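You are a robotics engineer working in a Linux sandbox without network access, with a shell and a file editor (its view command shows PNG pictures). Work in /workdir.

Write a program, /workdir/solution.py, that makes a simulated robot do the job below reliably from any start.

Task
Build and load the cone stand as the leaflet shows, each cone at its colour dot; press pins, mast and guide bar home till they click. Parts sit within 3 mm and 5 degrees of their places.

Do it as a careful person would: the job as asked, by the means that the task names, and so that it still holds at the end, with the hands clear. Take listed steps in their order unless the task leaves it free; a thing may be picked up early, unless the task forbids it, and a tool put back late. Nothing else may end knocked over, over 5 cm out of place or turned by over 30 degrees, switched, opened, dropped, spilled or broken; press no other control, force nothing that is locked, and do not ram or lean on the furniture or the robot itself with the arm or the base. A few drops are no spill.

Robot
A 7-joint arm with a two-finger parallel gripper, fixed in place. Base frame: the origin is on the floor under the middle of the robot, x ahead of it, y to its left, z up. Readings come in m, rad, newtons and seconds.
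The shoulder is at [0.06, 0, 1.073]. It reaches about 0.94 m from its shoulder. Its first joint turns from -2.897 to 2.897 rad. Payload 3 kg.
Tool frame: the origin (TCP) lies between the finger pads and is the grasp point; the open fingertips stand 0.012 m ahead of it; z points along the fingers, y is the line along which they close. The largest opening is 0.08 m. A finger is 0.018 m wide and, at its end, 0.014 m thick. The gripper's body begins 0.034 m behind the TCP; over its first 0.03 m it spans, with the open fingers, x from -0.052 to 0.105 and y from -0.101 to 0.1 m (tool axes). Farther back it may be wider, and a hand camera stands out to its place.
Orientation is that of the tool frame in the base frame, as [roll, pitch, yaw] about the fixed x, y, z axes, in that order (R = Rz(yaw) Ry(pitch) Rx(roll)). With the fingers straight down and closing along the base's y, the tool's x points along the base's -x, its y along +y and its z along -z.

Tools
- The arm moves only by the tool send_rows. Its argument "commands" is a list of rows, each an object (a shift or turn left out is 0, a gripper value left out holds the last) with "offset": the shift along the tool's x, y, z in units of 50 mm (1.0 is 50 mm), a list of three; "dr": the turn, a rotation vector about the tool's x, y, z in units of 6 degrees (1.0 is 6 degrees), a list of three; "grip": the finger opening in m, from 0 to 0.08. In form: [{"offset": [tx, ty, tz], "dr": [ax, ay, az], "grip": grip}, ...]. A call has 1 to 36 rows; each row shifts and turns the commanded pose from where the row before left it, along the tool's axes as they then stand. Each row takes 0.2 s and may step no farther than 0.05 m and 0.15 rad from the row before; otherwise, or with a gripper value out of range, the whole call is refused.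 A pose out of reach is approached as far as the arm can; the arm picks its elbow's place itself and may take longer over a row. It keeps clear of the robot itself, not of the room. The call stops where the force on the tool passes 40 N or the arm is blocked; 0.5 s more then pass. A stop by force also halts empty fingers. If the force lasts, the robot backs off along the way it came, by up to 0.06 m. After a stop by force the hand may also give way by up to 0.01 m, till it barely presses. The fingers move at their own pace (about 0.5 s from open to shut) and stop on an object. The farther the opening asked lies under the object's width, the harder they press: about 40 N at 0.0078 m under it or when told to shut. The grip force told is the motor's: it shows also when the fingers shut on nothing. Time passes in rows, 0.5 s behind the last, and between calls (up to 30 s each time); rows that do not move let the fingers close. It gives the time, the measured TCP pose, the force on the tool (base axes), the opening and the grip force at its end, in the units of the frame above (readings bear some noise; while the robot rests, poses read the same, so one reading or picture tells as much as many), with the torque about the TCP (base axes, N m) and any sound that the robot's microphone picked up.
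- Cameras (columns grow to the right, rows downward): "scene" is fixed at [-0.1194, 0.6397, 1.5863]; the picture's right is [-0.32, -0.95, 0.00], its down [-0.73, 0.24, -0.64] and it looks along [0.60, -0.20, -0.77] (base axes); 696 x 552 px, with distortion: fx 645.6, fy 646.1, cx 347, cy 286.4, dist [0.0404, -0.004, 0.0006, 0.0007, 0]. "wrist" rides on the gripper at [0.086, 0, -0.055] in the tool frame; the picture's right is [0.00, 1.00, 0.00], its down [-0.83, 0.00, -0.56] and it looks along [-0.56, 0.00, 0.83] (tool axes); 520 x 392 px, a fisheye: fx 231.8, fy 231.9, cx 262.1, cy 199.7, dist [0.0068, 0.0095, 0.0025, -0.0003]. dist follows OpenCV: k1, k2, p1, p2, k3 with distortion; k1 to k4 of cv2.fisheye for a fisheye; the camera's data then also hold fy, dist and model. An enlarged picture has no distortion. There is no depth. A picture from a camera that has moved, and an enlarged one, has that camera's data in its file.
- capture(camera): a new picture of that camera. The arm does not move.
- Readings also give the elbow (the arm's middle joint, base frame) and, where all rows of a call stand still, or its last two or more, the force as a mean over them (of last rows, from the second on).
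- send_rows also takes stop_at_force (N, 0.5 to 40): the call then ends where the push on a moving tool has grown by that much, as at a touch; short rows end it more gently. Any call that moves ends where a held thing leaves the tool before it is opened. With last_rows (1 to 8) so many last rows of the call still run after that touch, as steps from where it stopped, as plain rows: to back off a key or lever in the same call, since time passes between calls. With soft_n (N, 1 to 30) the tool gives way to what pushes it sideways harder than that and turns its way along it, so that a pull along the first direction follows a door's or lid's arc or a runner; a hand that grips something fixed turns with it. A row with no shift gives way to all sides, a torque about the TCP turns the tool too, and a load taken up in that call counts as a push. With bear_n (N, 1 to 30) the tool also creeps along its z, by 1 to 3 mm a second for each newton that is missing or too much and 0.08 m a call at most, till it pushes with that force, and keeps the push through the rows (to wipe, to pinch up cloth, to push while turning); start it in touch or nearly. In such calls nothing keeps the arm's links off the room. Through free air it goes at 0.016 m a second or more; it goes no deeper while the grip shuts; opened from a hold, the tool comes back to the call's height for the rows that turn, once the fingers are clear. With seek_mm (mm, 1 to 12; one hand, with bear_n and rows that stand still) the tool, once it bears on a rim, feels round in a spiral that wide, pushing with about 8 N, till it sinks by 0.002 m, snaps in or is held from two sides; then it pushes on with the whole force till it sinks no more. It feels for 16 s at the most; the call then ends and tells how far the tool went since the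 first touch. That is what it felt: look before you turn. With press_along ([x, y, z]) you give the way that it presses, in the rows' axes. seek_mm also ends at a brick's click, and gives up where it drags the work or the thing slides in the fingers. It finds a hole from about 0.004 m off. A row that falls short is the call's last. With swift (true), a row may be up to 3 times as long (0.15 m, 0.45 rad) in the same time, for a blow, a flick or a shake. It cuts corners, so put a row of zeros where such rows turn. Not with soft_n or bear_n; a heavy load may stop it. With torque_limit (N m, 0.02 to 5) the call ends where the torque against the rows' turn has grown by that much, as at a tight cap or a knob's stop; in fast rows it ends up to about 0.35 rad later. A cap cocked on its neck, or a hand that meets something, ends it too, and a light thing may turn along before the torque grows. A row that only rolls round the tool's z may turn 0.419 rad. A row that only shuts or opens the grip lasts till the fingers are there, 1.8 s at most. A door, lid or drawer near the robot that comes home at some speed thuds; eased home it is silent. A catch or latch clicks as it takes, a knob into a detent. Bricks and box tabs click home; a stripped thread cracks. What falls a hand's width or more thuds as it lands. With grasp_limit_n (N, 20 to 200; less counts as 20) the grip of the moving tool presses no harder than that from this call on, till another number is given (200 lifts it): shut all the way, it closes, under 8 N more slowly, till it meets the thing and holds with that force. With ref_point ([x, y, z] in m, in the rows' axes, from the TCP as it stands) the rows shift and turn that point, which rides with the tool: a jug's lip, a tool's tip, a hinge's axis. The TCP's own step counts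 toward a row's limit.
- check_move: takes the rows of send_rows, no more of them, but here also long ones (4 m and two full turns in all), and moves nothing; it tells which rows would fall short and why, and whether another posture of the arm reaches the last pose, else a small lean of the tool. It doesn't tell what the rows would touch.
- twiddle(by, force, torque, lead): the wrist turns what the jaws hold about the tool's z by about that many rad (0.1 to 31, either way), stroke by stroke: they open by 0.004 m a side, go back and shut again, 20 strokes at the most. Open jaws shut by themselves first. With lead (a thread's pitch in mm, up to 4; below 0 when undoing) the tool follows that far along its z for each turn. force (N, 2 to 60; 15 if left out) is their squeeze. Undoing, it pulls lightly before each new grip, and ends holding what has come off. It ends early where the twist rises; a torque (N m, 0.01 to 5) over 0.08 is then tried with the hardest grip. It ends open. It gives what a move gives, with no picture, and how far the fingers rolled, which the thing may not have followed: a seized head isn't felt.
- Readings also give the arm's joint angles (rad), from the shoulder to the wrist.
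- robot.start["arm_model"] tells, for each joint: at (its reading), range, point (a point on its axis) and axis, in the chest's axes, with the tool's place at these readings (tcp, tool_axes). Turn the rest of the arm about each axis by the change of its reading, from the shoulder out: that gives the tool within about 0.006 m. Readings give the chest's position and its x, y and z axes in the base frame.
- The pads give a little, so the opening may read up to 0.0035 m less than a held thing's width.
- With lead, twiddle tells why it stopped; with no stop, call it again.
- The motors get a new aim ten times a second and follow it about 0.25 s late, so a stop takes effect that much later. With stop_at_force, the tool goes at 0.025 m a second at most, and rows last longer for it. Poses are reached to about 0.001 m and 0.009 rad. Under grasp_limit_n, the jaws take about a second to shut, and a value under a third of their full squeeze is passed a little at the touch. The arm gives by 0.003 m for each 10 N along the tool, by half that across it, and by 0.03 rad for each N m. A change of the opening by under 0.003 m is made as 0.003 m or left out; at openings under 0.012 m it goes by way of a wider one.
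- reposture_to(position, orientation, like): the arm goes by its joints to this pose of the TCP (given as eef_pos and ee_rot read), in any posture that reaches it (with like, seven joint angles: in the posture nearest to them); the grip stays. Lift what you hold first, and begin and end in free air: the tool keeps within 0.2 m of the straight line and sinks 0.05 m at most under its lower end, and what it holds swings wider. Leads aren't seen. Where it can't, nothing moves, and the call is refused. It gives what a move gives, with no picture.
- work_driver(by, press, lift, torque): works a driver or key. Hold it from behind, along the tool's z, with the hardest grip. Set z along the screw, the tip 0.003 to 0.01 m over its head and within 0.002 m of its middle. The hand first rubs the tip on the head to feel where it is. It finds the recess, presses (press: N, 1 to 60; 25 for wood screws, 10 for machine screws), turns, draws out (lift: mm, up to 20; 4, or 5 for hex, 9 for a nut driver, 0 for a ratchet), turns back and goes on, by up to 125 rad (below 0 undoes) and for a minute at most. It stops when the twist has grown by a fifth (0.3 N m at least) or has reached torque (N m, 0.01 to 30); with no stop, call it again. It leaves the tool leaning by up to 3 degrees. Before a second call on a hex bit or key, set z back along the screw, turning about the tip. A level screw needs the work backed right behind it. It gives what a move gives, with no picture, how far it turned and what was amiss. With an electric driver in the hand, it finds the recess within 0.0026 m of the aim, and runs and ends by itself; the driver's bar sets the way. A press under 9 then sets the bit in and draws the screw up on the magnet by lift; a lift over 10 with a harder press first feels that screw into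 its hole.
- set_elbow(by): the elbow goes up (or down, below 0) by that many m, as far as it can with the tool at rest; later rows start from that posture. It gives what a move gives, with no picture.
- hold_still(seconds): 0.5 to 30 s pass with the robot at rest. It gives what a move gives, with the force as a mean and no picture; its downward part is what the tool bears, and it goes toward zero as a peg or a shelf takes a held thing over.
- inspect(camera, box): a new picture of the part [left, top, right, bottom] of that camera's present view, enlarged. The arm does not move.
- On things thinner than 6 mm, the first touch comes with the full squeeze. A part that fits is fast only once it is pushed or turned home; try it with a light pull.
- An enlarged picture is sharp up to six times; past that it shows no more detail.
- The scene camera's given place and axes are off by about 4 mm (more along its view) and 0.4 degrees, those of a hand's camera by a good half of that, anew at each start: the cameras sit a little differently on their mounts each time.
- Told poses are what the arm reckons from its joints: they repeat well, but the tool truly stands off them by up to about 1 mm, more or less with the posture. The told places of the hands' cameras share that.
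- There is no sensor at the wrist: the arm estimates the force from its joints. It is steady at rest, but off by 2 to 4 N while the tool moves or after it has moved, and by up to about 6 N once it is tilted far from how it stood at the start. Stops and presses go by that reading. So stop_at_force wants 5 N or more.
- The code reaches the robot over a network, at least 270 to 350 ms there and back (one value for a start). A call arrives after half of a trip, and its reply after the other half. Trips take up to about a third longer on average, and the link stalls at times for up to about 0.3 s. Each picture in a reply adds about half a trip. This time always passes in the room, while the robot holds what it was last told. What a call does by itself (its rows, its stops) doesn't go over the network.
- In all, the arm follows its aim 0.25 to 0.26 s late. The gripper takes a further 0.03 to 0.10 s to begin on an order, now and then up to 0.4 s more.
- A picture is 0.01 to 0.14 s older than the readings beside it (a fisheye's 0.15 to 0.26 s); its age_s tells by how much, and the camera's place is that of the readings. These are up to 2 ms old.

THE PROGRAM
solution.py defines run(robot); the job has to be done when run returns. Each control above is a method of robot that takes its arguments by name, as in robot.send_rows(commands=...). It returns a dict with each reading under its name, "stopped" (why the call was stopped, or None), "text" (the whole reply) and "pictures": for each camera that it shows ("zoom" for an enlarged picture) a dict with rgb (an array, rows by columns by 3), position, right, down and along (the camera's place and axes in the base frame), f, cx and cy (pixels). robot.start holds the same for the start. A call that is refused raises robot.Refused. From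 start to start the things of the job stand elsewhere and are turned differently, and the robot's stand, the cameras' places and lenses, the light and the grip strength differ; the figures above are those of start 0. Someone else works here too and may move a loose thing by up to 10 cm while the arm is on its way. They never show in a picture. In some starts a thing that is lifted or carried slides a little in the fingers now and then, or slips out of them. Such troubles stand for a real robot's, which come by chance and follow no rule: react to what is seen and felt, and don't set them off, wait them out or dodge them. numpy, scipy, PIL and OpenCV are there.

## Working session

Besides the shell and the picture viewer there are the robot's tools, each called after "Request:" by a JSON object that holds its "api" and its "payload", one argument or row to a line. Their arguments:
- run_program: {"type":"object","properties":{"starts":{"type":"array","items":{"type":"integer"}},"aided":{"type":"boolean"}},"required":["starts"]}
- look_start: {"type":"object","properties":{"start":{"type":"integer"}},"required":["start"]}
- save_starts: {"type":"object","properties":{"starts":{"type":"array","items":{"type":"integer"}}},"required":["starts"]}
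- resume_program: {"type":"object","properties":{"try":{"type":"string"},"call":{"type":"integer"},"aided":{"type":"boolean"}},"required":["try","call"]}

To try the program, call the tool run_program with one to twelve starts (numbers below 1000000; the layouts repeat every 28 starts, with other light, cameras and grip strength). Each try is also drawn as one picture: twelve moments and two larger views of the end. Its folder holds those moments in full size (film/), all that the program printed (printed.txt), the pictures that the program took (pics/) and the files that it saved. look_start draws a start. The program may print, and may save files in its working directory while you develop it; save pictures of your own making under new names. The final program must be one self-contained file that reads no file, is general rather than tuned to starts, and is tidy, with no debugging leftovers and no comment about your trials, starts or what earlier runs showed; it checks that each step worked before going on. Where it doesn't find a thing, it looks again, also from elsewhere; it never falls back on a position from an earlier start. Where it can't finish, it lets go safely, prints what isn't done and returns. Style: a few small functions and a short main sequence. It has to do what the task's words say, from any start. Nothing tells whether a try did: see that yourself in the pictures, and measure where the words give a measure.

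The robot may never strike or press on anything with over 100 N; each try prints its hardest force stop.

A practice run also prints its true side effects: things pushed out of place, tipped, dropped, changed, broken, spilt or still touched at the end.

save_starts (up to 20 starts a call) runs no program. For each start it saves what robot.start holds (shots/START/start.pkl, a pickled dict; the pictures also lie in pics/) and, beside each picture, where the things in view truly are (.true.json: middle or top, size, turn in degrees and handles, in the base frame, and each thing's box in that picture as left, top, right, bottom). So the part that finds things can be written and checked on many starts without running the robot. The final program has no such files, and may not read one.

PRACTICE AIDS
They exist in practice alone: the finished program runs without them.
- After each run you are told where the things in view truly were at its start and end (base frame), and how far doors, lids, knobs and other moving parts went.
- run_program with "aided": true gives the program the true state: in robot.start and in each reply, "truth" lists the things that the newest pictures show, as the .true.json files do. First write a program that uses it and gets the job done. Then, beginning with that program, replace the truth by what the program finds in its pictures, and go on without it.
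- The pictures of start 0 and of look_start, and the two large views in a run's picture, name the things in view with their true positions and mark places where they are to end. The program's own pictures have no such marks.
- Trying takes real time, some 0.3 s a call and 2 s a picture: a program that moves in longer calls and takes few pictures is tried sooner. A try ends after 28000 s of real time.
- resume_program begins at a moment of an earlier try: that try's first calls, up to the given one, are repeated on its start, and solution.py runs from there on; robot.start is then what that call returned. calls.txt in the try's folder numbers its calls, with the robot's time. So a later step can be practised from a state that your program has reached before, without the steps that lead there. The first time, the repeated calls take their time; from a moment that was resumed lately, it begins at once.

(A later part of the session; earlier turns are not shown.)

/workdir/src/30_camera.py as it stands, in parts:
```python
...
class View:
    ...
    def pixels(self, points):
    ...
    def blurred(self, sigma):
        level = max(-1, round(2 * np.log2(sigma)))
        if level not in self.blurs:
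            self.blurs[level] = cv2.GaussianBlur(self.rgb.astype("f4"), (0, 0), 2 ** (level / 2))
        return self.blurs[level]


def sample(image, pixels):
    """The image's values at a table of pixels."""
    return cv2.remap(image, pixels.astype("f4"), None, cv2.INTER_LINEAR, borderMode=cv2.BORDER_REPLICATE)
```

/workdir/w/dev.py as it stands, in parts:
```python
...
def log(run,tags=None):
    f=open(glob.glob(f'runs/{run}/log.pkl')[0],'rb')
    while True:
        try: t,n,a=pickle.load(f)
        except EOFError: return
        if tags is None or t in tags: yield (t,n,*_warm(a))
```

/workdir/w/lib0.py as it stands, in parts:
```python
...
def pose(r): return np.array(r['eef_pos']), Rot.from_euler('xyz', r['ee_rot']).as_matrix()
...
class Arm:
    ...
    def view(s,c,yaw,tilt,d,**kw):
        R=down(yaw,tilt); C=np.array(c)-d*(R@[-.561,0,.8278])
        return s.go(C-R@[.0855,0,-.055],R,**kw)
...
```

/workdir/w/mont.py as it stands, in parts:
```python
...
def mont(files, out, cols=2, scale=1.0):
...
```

```bash
cd /workdir; cat src/80_plan.py src/85_bench.py
```

```text
# ---------------------------------------------------------------- planning

class Relief:
    """The height of all that stands on the table."""
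    CELL, CORNER, SIZE = 2 * MM, np.array([-0.7, -0.5]), np.array([700, 550])

    def __init__(self, base, points):
        self.base, self.top, self.widened = base, np.full(self.SIZE, TABLE, "f4"), {}
        points = base.inv(points)
        np.maximum.at(self.top, self.index(points), points[:, 2])

    def index(self, points):
        return tuple(np.clip((points[:, :2] - self.CORNER) / self.CELL, 0, self.SIZE - 1).astype(int).T)

    def lift(self, points, margin):
        """How far the points must be raised to be over all that comes within `margin` of them."""
        if margin not in self.widened:
            disc = cv2.getStructuringElement(cv2.MORPH_ELLIPSE, (2 * round(margin / self.CELL) + 1,) * 2)
            self.widened[margin] = cv2.dilate(self.top, disc)
        points = self.base.inv(points)
        return (self.widened[margin][self.index(points)] - points[:, 2]).max()


def hand(opening):
    """Points on the hand, with some room to spare ahead of its body."""
    return np.concatenate([HAND + 2 * MM * Z, *fingers(opening)])


Choice = namedtuple("Choice", "cost pose rise")


def best_pose(joints, relief, poses, body, give):
    """Of the tool poses, raised by at most `give` where need be, the one with most room and the easiest posture."""
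    choices = []
    for pose in poses:
        points = pose(body)
        rise = max(relief.lift(points, 4 * MM) + 2 * MM, 0)
        if rise <= give:
            tight = sum(relief.lift(points, margin * MM) > rise - MM for margin in (6, 8, 10))
            choices.append(Choice(0.4 * tight + rise / (give + MM), pose.shifted(Z * rise), rise))
    if choices:
        reached, q, wrists = joints.solve([choice.pose.shifted(Z * up) for up in (0, 0.1) for choice in choices])
        cramp = np.maximum(0.35 - np.minimum(q - joints.low, joints.high - q), 0).sum(1)
        effort = np.where(reached, 2 * cramp + 0.05 * q[:, 6] ** 2, np.inf).reshape(2, -1).max(0)
        choices = [choice._replace(cost=choice.cost + more) for choice, more, wrist in zip(choices, effort, wrists)
                   if more < np.inf and relief.lift(wrist, 10 * MM) < -10 * MM]
    return min(choices, key=lambda choice: choice.cost, default=Choice(np.inf, None, 0))


def plan_release(joints, relief, load, seat):
    """The tool pose at which to let go of the load, a part in the tool's frame, so that it ends on its seat."""
    kind = load.kind
    poses = [seat @ spin @ load.pose.inv for spin in kind.spins]
    return best_pose(joints, relief, [pose for pose in poses if pose.axis[2] < -0.45], hand(kind.opening), kind.slide)


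def plan_grasp(joints, relief, part, seat):
    """The tool pose at which to take a part so that it can be set on its seat; the straighter the better."""
    kind, best = part.kind, Choice(np.inf, None, 0)
    holds = itertools.product(range(-60, 61, 10), kind.rolls, kind.sides)
    for cost, tilt, roll, side in sorted(((t / 25) ** 2 + abs(r) / 8, t, r, s) for t, r, s in holds):
        if cost >= best.cost:
            break
        hold = Pose(Z * kind.grip, turn(Z * side * DEG) @ facing(0, tilt * DEG))
        poses = [pose @ spin @ hold.nudged(np.r_[0, 0, 0, X * roll * DEG]) for pose in part.ends for spin in kind.spins]
        grasp = best_pose(joints, relief, [pose for pose in poses if pose.axis[2] < -0.45], hand(kind.opening), 6 * MM)
        if cost + grasp.cost < best.cost:
            cost += grasp.cost + plan_release(joints, relief, Part(kind, hold.inv), seat).cost
            best = min(best, grasp._replace(cost=cost), key=lambda choice: choice.cost)
    return best


def free_spot(relief, kind):
    """A place on the board, near the base, where a part can stand with room for the hand all round."""
    body = np.r_[kind.shape.skin, Pose(Z * kind.grip, facing(0))(hand(kind.opening))]
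    places = sorted(grid(np.arange(-0.36, 0.37, 0.02), np.arange(-0.12, 0.14, 0.02), [BOARD]), key=np.linalg.norm)
    for margin, place, yaw in itertools.product((30, 12), places, (0, 90, 45, 135)):
        spot = relief.base @ Pose(place, turn(Z * yaw * DEG))
        over_board = (np.abs(relief.base.inv(spot(kind.shape.at))[:, :2]) < (0.39, 0.16)).all()
        if over_board and relief.lift(spot(body), margin * MM) < MM:
            return spot
    raise Trouble("there is no free place on the board")


def route(joints, relief, start, goal, body):
    """Stops on a way that goes straight up, across well over all loose things, and straight down."""
    hub = relief.base(-0.06 * Y)
    for floor, detour in itertools.product((0.1, 0), ([], [Pose(hub, start.R), Pose(hub, goal.R)])):
        level = [Pose(pose.p * (1, 1, 0), pose.R) for pose in (start, *detour, goal)]
        bodies = [pose(body) for a, b in zip(level, level[1:]) for pose in [a, *joints.line(a, b, 0.01)]]
        height = max(start.p[2], goal.p[2], *(relief.lift(points, 14 * MM) + 12 * MM for points in bodies),
                     hub[2] + floor - min(points[:, 2].min() for points in bodies))
        stops = [*(pose.shifted(Z * height) for pose in level), goal]
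        if joints.solve([pose for a, b in zip(stops, stops[1:]) for pose in joints.line(a, b)])[0].all():
            return stops
    raise Trouble("the arm has no clear way there")


# ---------------------------------------------------------------- keeping track of the table

# Places over the base from which the whole board is seen: x and y in mm, and the hand's yaw and tilt in degrees.
STATIONS = [(-150, 20, 15, 0), (-280, -90, 65, 0), (-90, -100, 90, 10), (100, -110, 90, 20), (290, -90, 115, 0),
            (150, 20, 200, 0)]
PERCH = Pose((0, -0.13, 0.3), facing(90 * DEG))
COUNTS = {PIN: 4, PAD: 4, HOLDER: 4, **dict.fromkeys(CONES, 1), MAST: 1, BAR: 1}
HOMES = {PIN: RACK, PAD: PEGS, MAST: [STAND]}


class Bench:
    """Knows where the base, the loose and the fitted parts and the furniture are, and steers the arm among them."""

    def __init__(self, robot):
        self.arm, self.base, self.posts, self.cones, self.load = Arm(robot), None, None, None, None
        self.loose, self.fitted, self.furniture = [], [], np.zeros((0, 3))

    def relief(self, planned=()):
        parts = [part.skin for part in (*self.loose, *self.fitted, *planned)]
        return Relief(self.base, np.concatenate([self.base(FIXTURES), self.furniture, *parts]))

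    def travel(self, goal, **options):
        arm, perch = self.arm, self.base @ PERCH
        body = np.r_[hand(arm.opening), self.load.skin] if self.load else hand(0.08)
        for stop in [perch, goal] if arm.askew and not self.load else [goal]:
            if not arm.go(*route(arm.joints, self.relief(), arm.pose, stop, body), **options):
                raise Trouble("the arm was stopped on its way")
            if stop is perch:
                arm.straighten()

    def tour(self):
        for x, y, yaw, tilt in STATIONS:
            self.travel(self.base @ Pose(np.array([x, y, 250]) * MM, facing(yaw * DEG, tilt * DEG)), grip=0.08)
            yield

    def set_up(self):
        """Find the base, measure it and the camera's mount from several sides, and take stock."""
        scene = View(self.arm.robot.start["pictures"]["scene"])
        self.base = find_marks(scene, 0.77)[0]
        sightings, views = [], []
        for _ in self.tour():
            views.append(self.arm.look())
            close = self.arm.look(self.base(grid((-0.14, 0.14), (-0.05, 0.02), [0])))
            sightings += [(close, found[1]) for found in [find_marks(close, self.base.p[2])] if found]
        self.base, self.arm.mount, error = measure_base(self.base, sightings)
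        note("base", self.base.p * 1e3, len(sightings), error * 1e3)
        self.posts = [self.base @ Pose(place) for place in (*HOLES, SOCKET)]
        for view in views:
            view.pose = view.told.nudged(self.arm.mount)
        volume = Volume(self.base, views)
        self.furniture, self.cones = volume.furniture(), volume.cones_by_dots()
        self.take_stock(volume, views)

    def survey(self):
        views = [self.arm.look() for _ in self.tour()]
        self.take_stock(Volume(self.base, views), views)

    def take_stock(self, volume, views):
        keep("survey", views, self.base)
        self.loose, ground = [], Relief(self.base, self.base(FIXTURES))
        for kind, count in COUNTS.items():
            count -= sum(part.kind is kind for part in self.fitted)
            if count:
                homes = [Part(kind, self.base @ Pose(home)) for home in HOMES.get(kind, [])]
                guesses = volume.guesses(kind, COUNTS[kind] + 1) if kind.colour else []
                self.loose += find(homes, guesses, views, ground, self.fitted)[:count]
        note("stock", *[part.kind.name[:3] + "(%.0f,%.0f,%.0f|%.0f)" % (*self.base.inv(part.pose.p) * 1e3, angle(part.pose.axis, Z) / DEG) for part in self.loose])

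    def target(self, kind, post):
        """A part as it is to end on a post: on or in one of the holes, or the socket."""
        return Part(kind, self.posts[post] @ Pose(Z * kind.seat))
```

```bash
cd /workdir; cat src/90_job.py; cat w/dbg.py w/dev.py w/show.py w/tr.py; cat build.sh
```

```text
# ---------------------------------------------------------------- the job

TOUCH = 8  # newtons


def squared(load):
    """A part in the tool's frame as the closing fingers leave it: midway between them and square to them."""
    axis = unit(load.pose.axis * (1, 0, 1))
    squares = [Pose(load.pose(Z * load.kind.grip) * (1, 0, 1), np.c_[np.cross(Y, axis), Y, axis] @ turn(Z * spin * DEG))
               for spin in ([0] if load.kind.round else range(0, 360, 90))]
    return Part(load.kind, max(squares, key=lambda one: np.trace(one.R.T @ load.pose.R)) @ Pose(-Z * load.kind.grip))


def choose(bench, targets):
    """The handiest loose part for one of the targets: the target's number, the part and the tool pose to take it at."""
    relief, firsts = bench.relief(), {target.kind: number for number, target in reversed(list(enumerate(targets)))}
    plans = [(plan_grasp(bench.arm.joints, relief, part, targets[firsts[part.kind]].pose), part)
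             for part in bench.loose if part.kind in firsts]
    grasp, part = min(plans, key=lambda plan: plan[0].cost, default=(None, None))
    if part is None or grasp.pose is None:
        raise Trouble("none is in sight and within reach")
    note("CHOOSE", part.kind.name, bench.base.inv(part.pose.p) * 1e3, f"cost {grasp.cost:.2f} rise {grasp.rise * 1e3:.0f}",
         round(yaw_of((bench.base.inv @ grasp.pose).R) / DEG), round(angle(grasp.pose.axis, -Z) / DEG))
    return firsts[part.kind], part, grasp.pose


def pick(bench, part, grasp):
    """Look again at the part from close by and take it."""
    arm, kind = bench.arm, part.kind
    above = part.skin[:, 2].max() + 20 * MM - grasp(np.r_[tuple(fingers(kind.opening))])[:, 2].min()
    bench.travel(grasp.shifted(Z * above), grip=kind.opening)
    views = arm.looks(part)
    seen, quality = refit(part, views, (3, 0.7 if part.upright else 2), (1.5, 2))
    note("pick", f"q {quality:.2f}", bench.base.inv.R @ (seen.middle - part.middle) * 1e3, angle(seen.pose.axis, part.pose.axis) / DEG)
    keep("pick", views, part, seen)
    if quality < 0.2:
        raise Trouble("it is no longer where it was")
    goal = grasp.shifted(seen.middle - part.middle) if kind.round else seen.pose @ part.pose.inv @ grasp
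    arm.go(Pose((*goal.p[:2], arm.pose.p[2]), goal.R))
    if not arm.go(goal, stop_at_force=TOUCH):
        raise Trouble("the fingers met something")
    arm.grip(kind.squeeze)
    tool = arm.measured
    note("grip", arm.opening, arm.reading["gripper_force"])
    if arm.opening < kind.width / 2:
        raise Trouble("the fingers shut on nothing")
    end = min(seen.ends, key=lambda pose: np.linalg.norm(pose(Z * kind.grip) - tool.p) + 0.01 * pose.axis @ tool.axis)
    bench.loose.remove(part)
    bench.load = squared(Part(kind, tool.inv @ end))


def in_hand(arm, load):
    """The load as a picture shows it in the fingers, where it may have slid or turned."""
    kind, views = load.kind, arm.looks(Part(load.kind, arm.pose @ load.pose))
    sway = 6 if kind in (PIN, PAD, HOLDER, *CONES) else 2.5

    def near(slip):
        turns = (1.5, sway, 0) if kind.round else (0.3, sway, 0.5)
        return fit(kind.held or kind.shape, arm.pose.nudged(slip) @ load.pose, views, arm.pose, (1.5, 0.5, 2.5), turns)

    pose, quality = near(np.zeros(6))
    q0 = quality
    if quality < 0.8 * kind.clear:
        slips = grid([0], [0], np.arange(-5, 11, 5) * MM, [0], np.arange(-4, 5) * 2 * sway * DEG, [0])
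        pose, quality = max(map(near, slips), key=lambda one: one[1])
    new = Part(kind, arm.pose.inv @ pose)
    note("hand", f"q {q0:.2f} {quality:.2f}", (new.pose(Z * kind.grip) - load.pose(Z * kind.grip)) * 1e3, (new.pose.p - load.pose.p) * 1e3,
         Rotation.from_matrix(new.pose.R @ load.pose.R.T).as_rotvec() / DEG, arm.opening, arm.reading["gripper_force"])
    keep("hand", views, Part(kind, arm.pose @ load.pose), Part(kind, pose))
    if quality < 0.2 or arm.opening < kind.width / 2:
        raise Trouble("it has slipped from the fingers")
    return new


def aligned(tool, load, target):
    """The tool pose, turned as little as can be, that brings the load to the target."""
    now = tool @ load.pose
    R = swing(now.axis, target.pose.axis) @ now.R
    if not load.kind.round:
        R = max((target.pose.R @ spin.R for spin in load.kind.spins), key=lambda other: np.trace(other.T @ R))
    return Pose(target.pose.p, R) @ load.pose.inv


def insert(bench, target):
    """Line the load up over the target by sight and lower it with a light touch."""
    arm, kind, up = bench.arm, target.kind, target.pose.axis
    entry = kind.entry - kind.seat
    for attempt in range(4):
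        release = plan_release(arm.joints, bench.relief(), bench.load, target.pose)
        if release.pose is None:
            raise Trouble("there is no room to set it down")
        bench.travel(release.pose.shifted(up * (entry + 20 * MM - release.rise)))
        planned, bench.load = bench.load, in_hand(arm, bench.load)
        if angle(planned.pose.axis, bench.load.pose.axis) > 6 * DEG:
            continue
        seated, arm.clicked = aligned(arm.pose, bench.load, target), False
        arm.settle(seated.shifted(up * (entry + 4 * MM)))
        e0 = bench.base.inv.R @ (arm.measured(bench.load.pose.p) - target.pose.p) * 1e3
        arm.ease(seated.shifted(up * (release.rise or -2 * MM)), stop_at_force=TOUCH)
        if kind is not PAD and abs(arm.measured.p[2] - seated.p[2] - entry) < 3 * MM:
            arm.feel(-up)
            note("seek", {k: v for k, v in arm.reading.items() if k not in ("text", "truth", "pictures", "joint angles", "chest axes", "chest position", "elbow")})
        height = arm.measured.p[2] - seated.p[2]
        note("down", f"{height * 1e3:.1f} of {release.rise * 1e3:.1f}", e0[:2], (bench.base.inv.R @ (arm.measured(bench.load.pose.p) - target.pose.p))[:2] * 1e3, arm.reading["ft_force"], arm.clicked, round(yaw_of((bench.base.inv @ seated).R) / DEG), round(angle(seated.axis, -Z) / DEG))
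        if height < release.rise + 10 * MM:
            return seated
    raise Trouble("it does not go in")


def press(arm, seated):
    """Push down harder and harder, making up for how the arm bends, till it clicks."""
    for _ in range(8):
        if arm.clicked:
            break
        straight = Pose((*seated.p[:2], arm.measured.p[2]), seated.R)
        arm.go((straight @ arm.measured.inv @ arm.pose).shifted(-Z * 3 * MM))
        note("press", (arm.measured.p - seated.p) * 1e3, Rotation.from_matrix(arm.measured.R @ seated.R.T).as_rotvec() / DEG, arm.reading["ft_force"], arm.clicked)
    arm.go(Pose((*seated.p[:2], arm.measured.p[2]), seated.R))
    if not arm.clicked:
        raise Trouble("it does not click")


def let_go(bench):
    arm = bench.arm
    arm.grip(max(bench.load.kind.opening, arm.opening + 0.01))
    bench.load = None
    arm.go(arm.pose.shifted(Z * 0.06))


def check(bench, target):
    """The part as it is seen to sit at its target."""
    view = bench.arm.look(target.skin)
    seen, quality = refit(target, [view], (2, 1), (2, 2))
    note("check", f"q {quality:.2f}", bench.base.inv.R @ (seen.pose.p - target.pose.p) * 1e3, bench.base.inv.R @ seen.pose.axis / DEG)
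    keep("check", [view], target, seen)
    if quality < 0.2:
        raise Trouble("it does not sit right")
    return seen


def install(bench, jobs):
    """Do one of the jobs, each a kind of part and its post, and strike it from the list."""
    targets = [bench.target(*job) for job in jobs]
    number, part, grasp = choose(bench, targets)
    pick(bench, part, grasp)
    seated = insert(bench, targets[number])
    if part.kind.clicks:
        press(bench.arm, seated)
    let_go(bench)
    seen = check(bench, targets[number])
    kind, post = jobs.pop(number)
    bench.fitted.append(seen)
    if kind.sunk:
        bench.posts[post] = seen.pose @ Pose(-Z * kind.seat)


def set_down(bench, spot):
    """Lower the load onto a free spot till it touches, and let go."""
    arm = bench.arm
    release = plan_release(arm.joints, bench.relief(), bench.load, spot.shifted(Z * 4 * MM))
    if release.pose is None:
        raise Trouble("there is no room to set it down")
    bench.travel(release.pose.shifted(Z * 15 * MM))
    arm.go(release.pose.shifted(-Z * 15 * MM), stop_at_force=TOUCH)
    placed = Part(bench.load.kind, arm.measured @ bench.load.pose)
    let_go(bench)
    bench.loose.append(placed)


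def set_aside(bench, kind, planned):
    spot = free_spot(bench.relief(planned), kind)
    pick(bench, *choose(bench, [Part(kind, spot.shifted(Z * 4 * MM))])[1:])
    set_down(bench, spot)


def persist(bench, action, *arguments):
    for _ in range(3):
        try:
            return action(bench, *arguments)
        except Trouble as trouble:
            print(trouble, len(bench.fitted))
            note("TROUBLE", trouble)
            if bench.load and bench.arm.opening > bench.load.kind.width / 2:
                set_down(bench, free_spot(bench.relief(), bench.load.kind))
            bench.load = None
            bench.survey()
    raise Trouble("gave up")


def run(robot):
    bench = Bench(robot)
    try:
        bench.set_up()
        steps = [[*zip(kinds, range(4))] for kinds in ([PIN] * 4, [PAD] * 4, [HOLDER] * 4, bench.cones)] + [[(MAST, 4)], [(BAR, 4)]]
        for number, jobs in enumerate(steps):
            if number == 3:
                persist(bench, set_aside, BAR, [bench.target(*job) for job in steps[3] + steps[4]])
            while jobs:
                persist(bench, install, jobs)
        bench.travel(bench.base @ PERCH)
        print("done")
    except Trouble as trouble:
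        print("not done:", trouble)
import pickle, traceback
np.set_printoptions(precision=1,suppress=True,linewidth=200)
_LOG=[]; _ROBOT=[None]; _N=[0]
def note(*a):
    with open('notes.txt','a') as f: print(f'[{_N[0]}]',*[round(x,4) if isinstance(x,float) else x for x in a],file=f)
def _cold(x):
    if isinstance(x,View): return ('view',dict(x.__dict__,told=(x.told.p,x.told.R),pose=(x.pose.p,x.pose.R),blurs={},rgb=cv2.imencode('.png',x.rgb)[1],hidden=np.packbits(x.hidden),shape=x.hidden.shape))
    if isinstance(x,Pose): return ('pose',(x.p,x.R))
    if isinstance(x,Part): return ('part',(x.kind.name,x.pose.p,x.pose.R))
    if isinstance(x,(list,tuple)): return ('list',[_cold(y) for y in x])
    return ('raw',x)
def keep(tag,*a):
    with open('log.pkl','ab') as f: pickle.dump((tag,_N[0],_cold(a)),f)
class _Spy:
    def __init__(s,r): s.r=r; s.start=r.start; s.T={}
    def __getattr__(s,name):
        def call(**k):
            r=getattr(s.r,name)(**k); _N[0]+=1
            if r.get('stopped') and 'as was asked' not in r['stopped']: note('  STOPPED',r['stopped'][:200])
            if r.get('heard'): note('  HEARD',r['heard'])
            for key in r:
                if 'reach' in key: note('  REACH',key,r[key])
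            if 'joint angles' in r: keep('q',name,list(r['joint angles']),list(r['eef_pos']),list(r['ee_rot']),r['gripper_width'],r['gripper_force'],r['time_s'])
            if r.get('truth'): keep('truth',str(r['truth']))
            return r
        return call
_run=run
def run(robot):
    try: _run(_Spy(robot))
    except Exception: print(traceback.format_exc()[-900:])
import glob,pickle,sys,json,time
sys.path.insert(0,'/workdir/w')
from mont import mont
for _f in sorted(glob.glob('/workdir/src/[0-9]*.py')): exec(compile(open(_f).read(),_f,'exec'))
np.set_printoptions(precision=4,suppress=True,linewidth=170)
def draw(view,items,scale=1):
    im=cv2.resize(view.rgb[...,::-1],None,fx=scale,fy=scale,interpolation=cv2.INTER_CUBIC).copy()
    for it in items:
        edges,pose=it[:2]; col=it[2] if len(it)>2 else (0,255,0)
        at,n=outline(edges,pose,view)
        for u in (view.pixels(at)+0.5)*scale-0.5: cv2.circle(im,tuple(np.round(u*16).astype(int).tolist()),10,col,-1,cv2.LINE_AA,4)
    return im
def thaw(d):
    v=View.__new__(View); v.__dict__.update(d); v.told=Pose(*d['told']); v.pose=v.told; v.blurs={}; return v
def survey(n,run='009'):
    D=pickle.load(open(f'runs/{run}_start{n}/log.pkl','rb'))
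    V={t:thaw(d) for t,d,w in D['log']}; guess=Pose(*D['base'])
    S=[(v,m[1]) for t,v in V.items() if t.startswith('base') for m in [find_marks(v,0.77)] if m]
    base,mount,err=measure_base(guess,S)
    for v in V.values():
        v.pose=v.told.nudged(mount)
        if v.model=='fisheye':
            r,c=np.indices(v.hidden.shape); v.hidden[np.hypot(c-v.centre[0],r-v.centre[1])>1.08*v.f[0]]=1
        for b in [PALM,*fingers(0.08)]: v.hide((v.told@LENS.inv)(b))
    return V,base,mount,err,S
def truth(n):
    T=json.load(open(f'shots/{n%28}/pics/000_scene.true.json'))['things']+json.load(open(f'shots/{n%28}/pics/000_wrist.true.json'))['things']
    return list({tuple(t['centre']):t for t in T}.values())
KINDS={k.name:k for k in COUNTS}
def note(*a): print(*a)
def keep(*a): pass
def _warm(x):
    t,d=x
    if t=='view':
        v=View.__new__(View); v.__dict__.update(d); v.told=Pose(*d['told']); v.pose=Pose(*d['pose']); v.rgb=cv2.imdecode(d['rgb'],1); v.hidden=np.unpackbits(d['hidden'])[:d['shape'][0]*d['shape'][1]].reshape(d['shape']); v.blurs={}; return v
    if t=='pose': return Pose(*d)
    if t=='part': return Part(KINDS[d[0]],Pose(*d[1:]))
    if t=='list': return [_warm(y) for y in d]
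    return d
def log(run,tags=None):
    f=open(glob.glob(f'runs/{run}/log.pkl')[0],'rb')
    while True:
        try: t,n,a=pickle.load(f)
        except EOFError: return
        if tags is None or t in tags: yield (t,n,*_warm(a))
# show.py RUN tags calls... : overlays (red = guess, green = fit)
exec(open('w/dev.py').read())
run,tags=sys.argv[1],sys.argv[2].split(','); calls=list(map(int,sys.argv[3:])); ims=[]
for t,n,vs,a,b in log(run,tags):
    if not calls or n in calls:
        im=draw(vs[0],[(a.kind.shape,a.pose,(0,0,255)),(b.kind.shape,b.pose)]); cv2.putText(im,f'{t} {n}',(5,20),0,0.7,(255,255,0),2); ims.append(im)
mont(ims,'w/a.png',3 if len(ims)<=6 else 4,1 if len(ims)<=6 else 0.8)
# tr.py RUN... : troubles with context
exec(open('w/dev.py').read())
import re
for run in sys.argv[1:]:
  for d in sorted(glob.glob(f'runs/{run}*')):
    run=d[5:]; L=open(d+'/notes.txt').read().split('\n'); base=next(log(run,['survey']))[3]; Q={e[1]:e for e in log(run,['q'])}
    print('==',run); last=''; seen=set()
    for l in L:
        n=int(re.match(r'\[(\d+)',l+'[0').group(1)) if l else 0
        if 'CHOOSE' in l: last=l[:70]
        if 'STOPPED' in l or 'REACH' in l or 'thud' in l:
            print('  ',last,'\n     ',l[:110],np.round(base.inv(Q[n][4])*1e3) if n in Q else '',Q[n][6:8] if n in Q else '')
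        if ('TROUBLE' in l or 'stock' in l and n>20) and l.split(']',1)[1][:60] not in seen: print('     ',l[:230]); seen.add(l.split(']',1)[1][:60])
        if 'seek' in l: print('     ',last[:30],l[:600])
        m=re.search(r'hand q (\S+) (\S+) \[(.*?)\] \[(.*?)\] \[(.*?)\]',l)
        if m and (np.abs(np.array(m[3].split(),float)).max()>2.2 or np.abs(np.array(m[5].split(),float)).max()>2.5 or m[1]!=m[2]): print('     ',last[:30],l[:110])
#!/bin/sh
cd /workdir; cat src/[0-9]*.py "$@" > solution.py
```

```bash
cd /workdir; cat w/mont.py; cat > w/t30.py <<'E'
exec(open('w/dev.py').read())
L=list(log('016_start32',['survey','truth']))
S=[e for e in L if e[0]=='survey']
print([e[1] for e in S])
t,n,views,base=S[1]
mont([v.rgb[...,::-1] for v in views],'w/a.png',3,1)
T=[e for e in L if e[0]=='truth' and e[1]<=n][-1]
for th in eval(T[2]): print(th)
E
python3 w/t30.py | cut -c1-420; python3 w/tr.py 016_ 014_ | grep -v -e stock -e seek | cut -c1-170
```

```text
import sys, cv2, numpy as np
def mont(files, out, cols=2, scale=1.0):
    ims=[cv2.imread(f) if isinstance(f,str) else f for f in files]
    if scale!=1: ims=[cv2.resize(i,None,fx=scale,fy=scale,interpolation=cv2.INTER_AREA if scale<1 else cv2.INTER_CUBIC) for i in ims]
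    h=max(i.shape[0] for i in ims); w=max(i.shape[1] for i in ims)
    rows=(len(ims)+cols-1)//cols
    M=np.zeros((rows*h,cols*w,3),np.uint8)
    for k,i in enumerate(ims):
        M[k//cols*h:k//cols*h+i.shape[0],k%cols*w:k%cols*w+i.shape[1]]=i
    cv2.imwrite(out,M)
if __name__=='__main__':
    mont(sys.argv[4:],sys.argv[1],int(sys.argv[2]),float(sys.argv[3]))
[18, 69, 102, 116, 130]
{'name': 'felt pad', 'centre': [0.598, 0.414, 0.76], 'size': [0.053, 0.056, 0.008], 'yaw': -45.0, 'tilt': 0, 'foot_top_z': [0.756, 0.764]}
{'name': 'cone holder', 'centre': [0.314, 0.365, 0.769], 'size': [0.034, 0.034, 0.04], 'yaw': 27.0, 'tilt': 0, 'foot_top_z': [0.749, 0.789]}
{'name': 'overlock cone', 'centre': [0.119, 0.735, 0.804], 'size': [0.056, 0.053, 0.11], 'yaw': 65.0, 'tilt': 0, 'foot_top_z': [0.749, 0.859]}
{'name': 'felt pad', 'centre': [0.663, 0.349, 0.76], 'size': [0.053, 0.056, 0.008], 'yaw': -45.0, 'tilt': 0, 'foot_top_z': [0.756, 0.764]}
{'name': 'cone holder', 'centre': [0.403, 0.304, 0.769], 'size': [0.034, 0.034, 0.04], 'yaw': -45.0, 'tilt': 0, 'foot_top_z': [0.749, 0.789]}
{'name': 'overlock cone', 'centre': [0.226, 0.707, 0.804], 'size': [0.056, 0.053, 0.11], 'yaw': -45.0, 'tilt': 0, 'foot_top_z': [0.749, 0.859]}
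{'name': 'felt pad', 'centre': [0.534, 0.35, 0.76], 'size': [0.053, 0.056, 0.008], 'yaw': -45.0, 'tilt': 0, 'foot_top_z': [0.756, 0.764]}
{'name': 'cone holder', 'centre': [0.512, 0.239, 0.769], 'size': [0.034, 0.034, 0.04], 'yaw': 116.0, 'tilt': 0, 'foot_top_z': [0.749, 0.789]}
{'name': 'overlock cone', 'centre': [0.159, 0.6, 0.804], 'size': [0.056, 0.053, 0.11], 'yaw': -140.0, 'tilt': 0, 'foot_top_z': [0.749, 0.859]}
{'name': 'felt pad', 'centre': [0.599, 0.285, 0.76], 'size': [0.053, 0.056, 0.008], 'yaw': -45.0, 'tilt': 0, 'foot_top_z': [0.756, 0.764]}
{'name': 'cone holder', 'centre': [0.51, 0.124, 0.769], 'size': [0.034, 0.034, 0.04], 'yaw': -92.0, 'tilt': 0, 'foot_top_z': [0.749, 0.789]}
{'name': 'overlock cone', 'centre': [0.25, 0.813, 0.804], 'size': [0.056, 0.053, 0.11], 'yaw': 25.0, 'tilt': 0, 'foot_top_z': [0.749, 0.859]}
{'name': 'spool pin', 'centre': [0.257, 0.572, 0.798], 'size': [0.008, 0.008, 0.085], 'yaw': -45.0, 'tilt': 0, 'foot_top_z': [0.755, 0.84]}
{'name': 'spool pin', 'centre': [0.313, 0.517, 0.798], 'size': [0.008, 0.008, 0.085], 'yaw': -75.0, 'tilt': 1, 'foot_top_z': [0.755, 0.84]}
{'name': 'spool pin', 'centre': [0.336, 0.411, 0.767], 'size': [0.008, 0.008, 0.085], 'yaw': 100.0, 'tilt': 70, 'foot_top_z': [0.747, 0.787]}
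{'name': 'spool pin', 'centre': [0.279, 0.407, 0.791], 'size': [0.008, 0.008, 0.085], 'yaw': -45.0, 'tilt': 0, 'foot_top_z': [0.749, 0.834]}
== 016_start28
   [89] CHOOSE felt pad [327.4  38.4 -15. ] cost 0.68 rise 0 60 0 
      [94]   STOPPED stopped in row 3: the held thing left the tool; the commanded pose is now the measured one [326.  40.  -6.] (0.0452, 3.2)
   [89] CHOOSE felt pad [327.4  38.4 -15. ] cost 0.68 rise 0 60 0 
      [95]   STOPPED stopped in row 3: the held thing left the tool; the commanded pose is now the measured one [326.  41.  64.] (0.0475, 0.0)
      [95] TROUBLE the arm was stopped on its way
== 016_start29
   [55] CHOOSE pin [ -34.5 -101.9  -22.1] cost 0.01 rise 0 120 0 
      [61]   STOPPED stopped in row 5: the held thing left the tool; the commanded pose is now the measured one [ -35. -102.  165.] (0.0, 23.6)
      [61] TROUBLE the arm was stopped on its way
      [92] TROUBLE none is in sight and within reach
== 016_start30
   [97] CHOOSE felt pad [328.4  38.8 -15. ] cost 0.68 rise 0 60 0 
      [102]   STOPPED stopped in row 3: the held thing left the tool; the commanded pose is now the measured one [327.  38.  -7.] (0.0456, 3.7)
   [127] CHOOSE felt pad [328.8 129.  -15. ] cost 0.68 rise 0 60 0 
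      [132]   STOPPED stopped in row 2: the held thing left the tool; the commanded pose is now the measured one [328. 129.  -5.] (0.0459, 3.6)
      [298] CHOOSE guide bar [220.7  [307] hand q 0.42 0.42 [ 2.4 -0.1 -0.8] [ 2.6 -0.  -0.8] [-0.2  0.4 -0.1] 0.0154 36.9
   [298] CHOOSE guide bar [220.7 -80.4 -23.9] cost 0.59 rise 0 0 0 
      [313]   STOPPED stopped in row 2: it sank and bears again, or is held from two sides; the commanded pose is no [  1.  58. 199.] (0.0154, 37.1)
== 016_start32
   [49] CHOOSE pin [ -34.2 -101.7  -22.1] cost 0.00 rise 0 120 0 
      [55]   STOPPED stopped in row 11: the held thing left the tool; the commanded pose is now the measured one [ 32. -12. 176.] (0.0, 27.9)
   [49] CHOOSE pin [ -34.2 -101.7  -22.1] cost 0.00 rise 0 120 0 
      [55]   HEARD thud [ 32. -12. 176.] (0.0, 27.9)
      [55] TROUBLE the arm was stopped on its way
      [88] TROUBLE none is in sight and within reach
== 016_start34
      [160] CHOOSE holder [ 381.9 -1 [167] hand q 0.68 0.68 [-0.1 -0.5  5.3] [-0.1 -0.5  5.3] [-0.1 -0.   0. ] 0.0293 32.3
   [188] CHOOSE holder [166.5 -94.  -22. ] cost 0.11 rise 0 75 0 
      [194]   STOPPED stopped in row 5: the held thing left the tool; the commanded pose is now the measured one [166. -96. 125.] (0.0, 29.1)
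      [194] TROUBLE the arm was stopped on its way
   [303] CHOOSE guide bar [219.2 -80.4 -22.5] cost 0.59 rise 0 0 0 
      [310]   STOPPED stopped in row 4: the held thing left the tool; the commanded pose is now the measured one [221. -82. 110.] (0.0, 29.6)
== 016_start35
      [130] CHOOSE felt pad [235.6 1 [137] hand q 0.53 0.53 [0.9 1.6 1.5] [1.1 0.7 1.4] [ 5.8  1.1 -0. ] 0.0479 3.6
   [239] CHOOSE red cone [-378.6   36.6  -22. ] cost 0.21 rise 0 120 10 
      [245]   STOPPED stopped in row 12: the held thing left the tool; the commanded pose is now the measured one [-182.   20.  215.] (0.0, 27.4)
   [239] CHOOSE red cone [-378.6   36.6  -22. ] cost 0.21 rise 0 120 10 
      [245]   HEARD thud [-182.   20.  215.] (0.0, 27.4)
      [245] TROUBLE the arm was stopped on its way
      [272] TROUBLE none is in sight and within reach
== 014_start31
      [157] TROUBLE it is no longer where it was
== 014_start56
```

View /workdir/w/a.png

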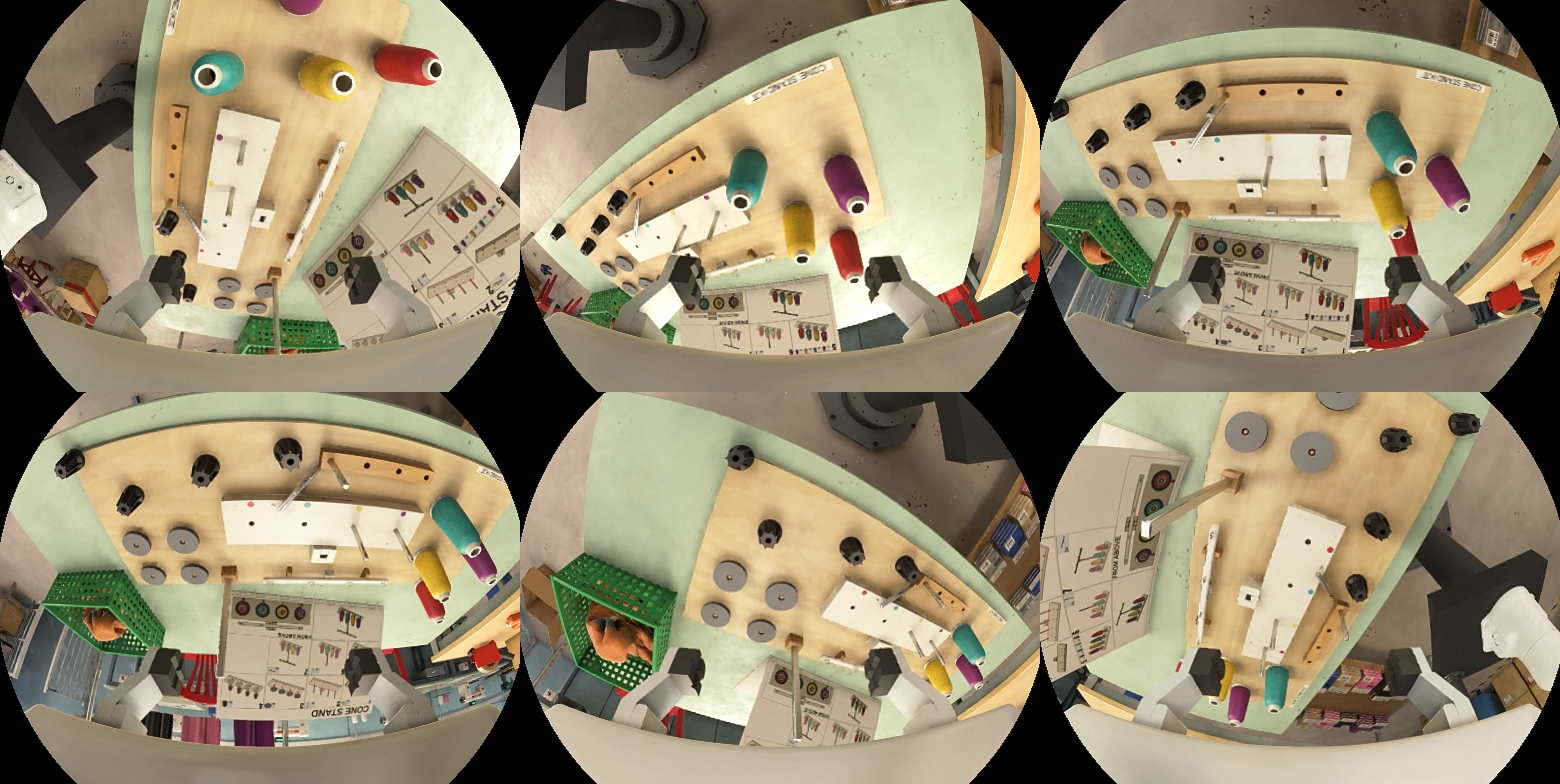

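```bash
cd /workdir; grep -h "press" runs/014_*/notes.txt runs/016_*/notes.txt | grep True | awk '{print}' | sed 's/.*\] \[\(.*\)\] True/\1/' | awk -F, '{printf "%s ", $3}' | cut -c1-600; echo; cat > w/t31.py <<'E'
exec(open('w/dev.py').read())
def change(view, old, base):
    """How much each pixel differs from the earlier picture"""
    rows, cols = np.indices(view.hidden.shape)
    flat=(np.stack([cols,rows],-1)-view.centre)/view.f
    t=np.linalg.norm(flat,axis=-1,keepdims=True)
    pts=view.pose(0.35*np.concatenate([np.sinc(t/np.pi)*flat,np.cos(t)],-1))
    shift=old.pixels(pts)-view.pixels(pts)
    print(np.abs(shift[~view.hidden.astype(bool)]).mean(0), (view.pose.p-old.pose.p)*1e3)
    before=np.log(sample(old.blurred(0.7),np.stack([cols,rows],-1)+shift)+8); now=np.log(view.blurred(0.7)+8)
    gain=cv2.medianBlur(np.clip((now-before)*200+128,0,255).astype('u1'),31).astype('f4')/200-0.64
    now=now-gain
    k=np.ones((3,3))
    return np.maximum(np.maximum(now-cv2.dilate(before,k),cv2.erode(before,k)-now),0).max(-1)
ims=[]
for run in sys.argv[1:]:
    S=list(log(run,['survey']))
    for v,o in list(zip(S[1][2],S[0][2]))[:]:
        c=change(v,o,S[0][3]); ims.append(cv2.cvtColor(np.clip(c*1000*(v.hidden==0),0,255).astype('u1'),cv2.COLOR_GRAY2BGR))
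mont(ims,'w/a.png',3,1)
E
python3 w/t31.py 016_start32
```

```text
 8.5  10.7  9.9  13.4  14.5  12.7  11.5  10.3  9.3  10.3  23.3  18.4  10.5  9.4  9.3  10.9  11.0  7.2  10.7  10.2  6.4  13.7  8.5  13.5  25.4  7.9  10.4  9.6  9.4  8.8  9.1  7.5  21.2  24.6  13.1  10.1  11.4  10.1 

[0.7552 4.928 ] [ 5.0028 -5.1005  1.3973]
[3.3037 2.2233] [ 5.7133 -7.0854  3.6933]
[5.5666 3.1643] [ 6.899  -4.1888  3.313 ]
[3.2333 2.6086] [ 6.9015 -2.9016  2.395 ]
[5.7643 2.2203] [10.0956 -1.9814  3.0024]
[2.1436 3.679 ] [ 9.293  -1.6001  3.0962]
```

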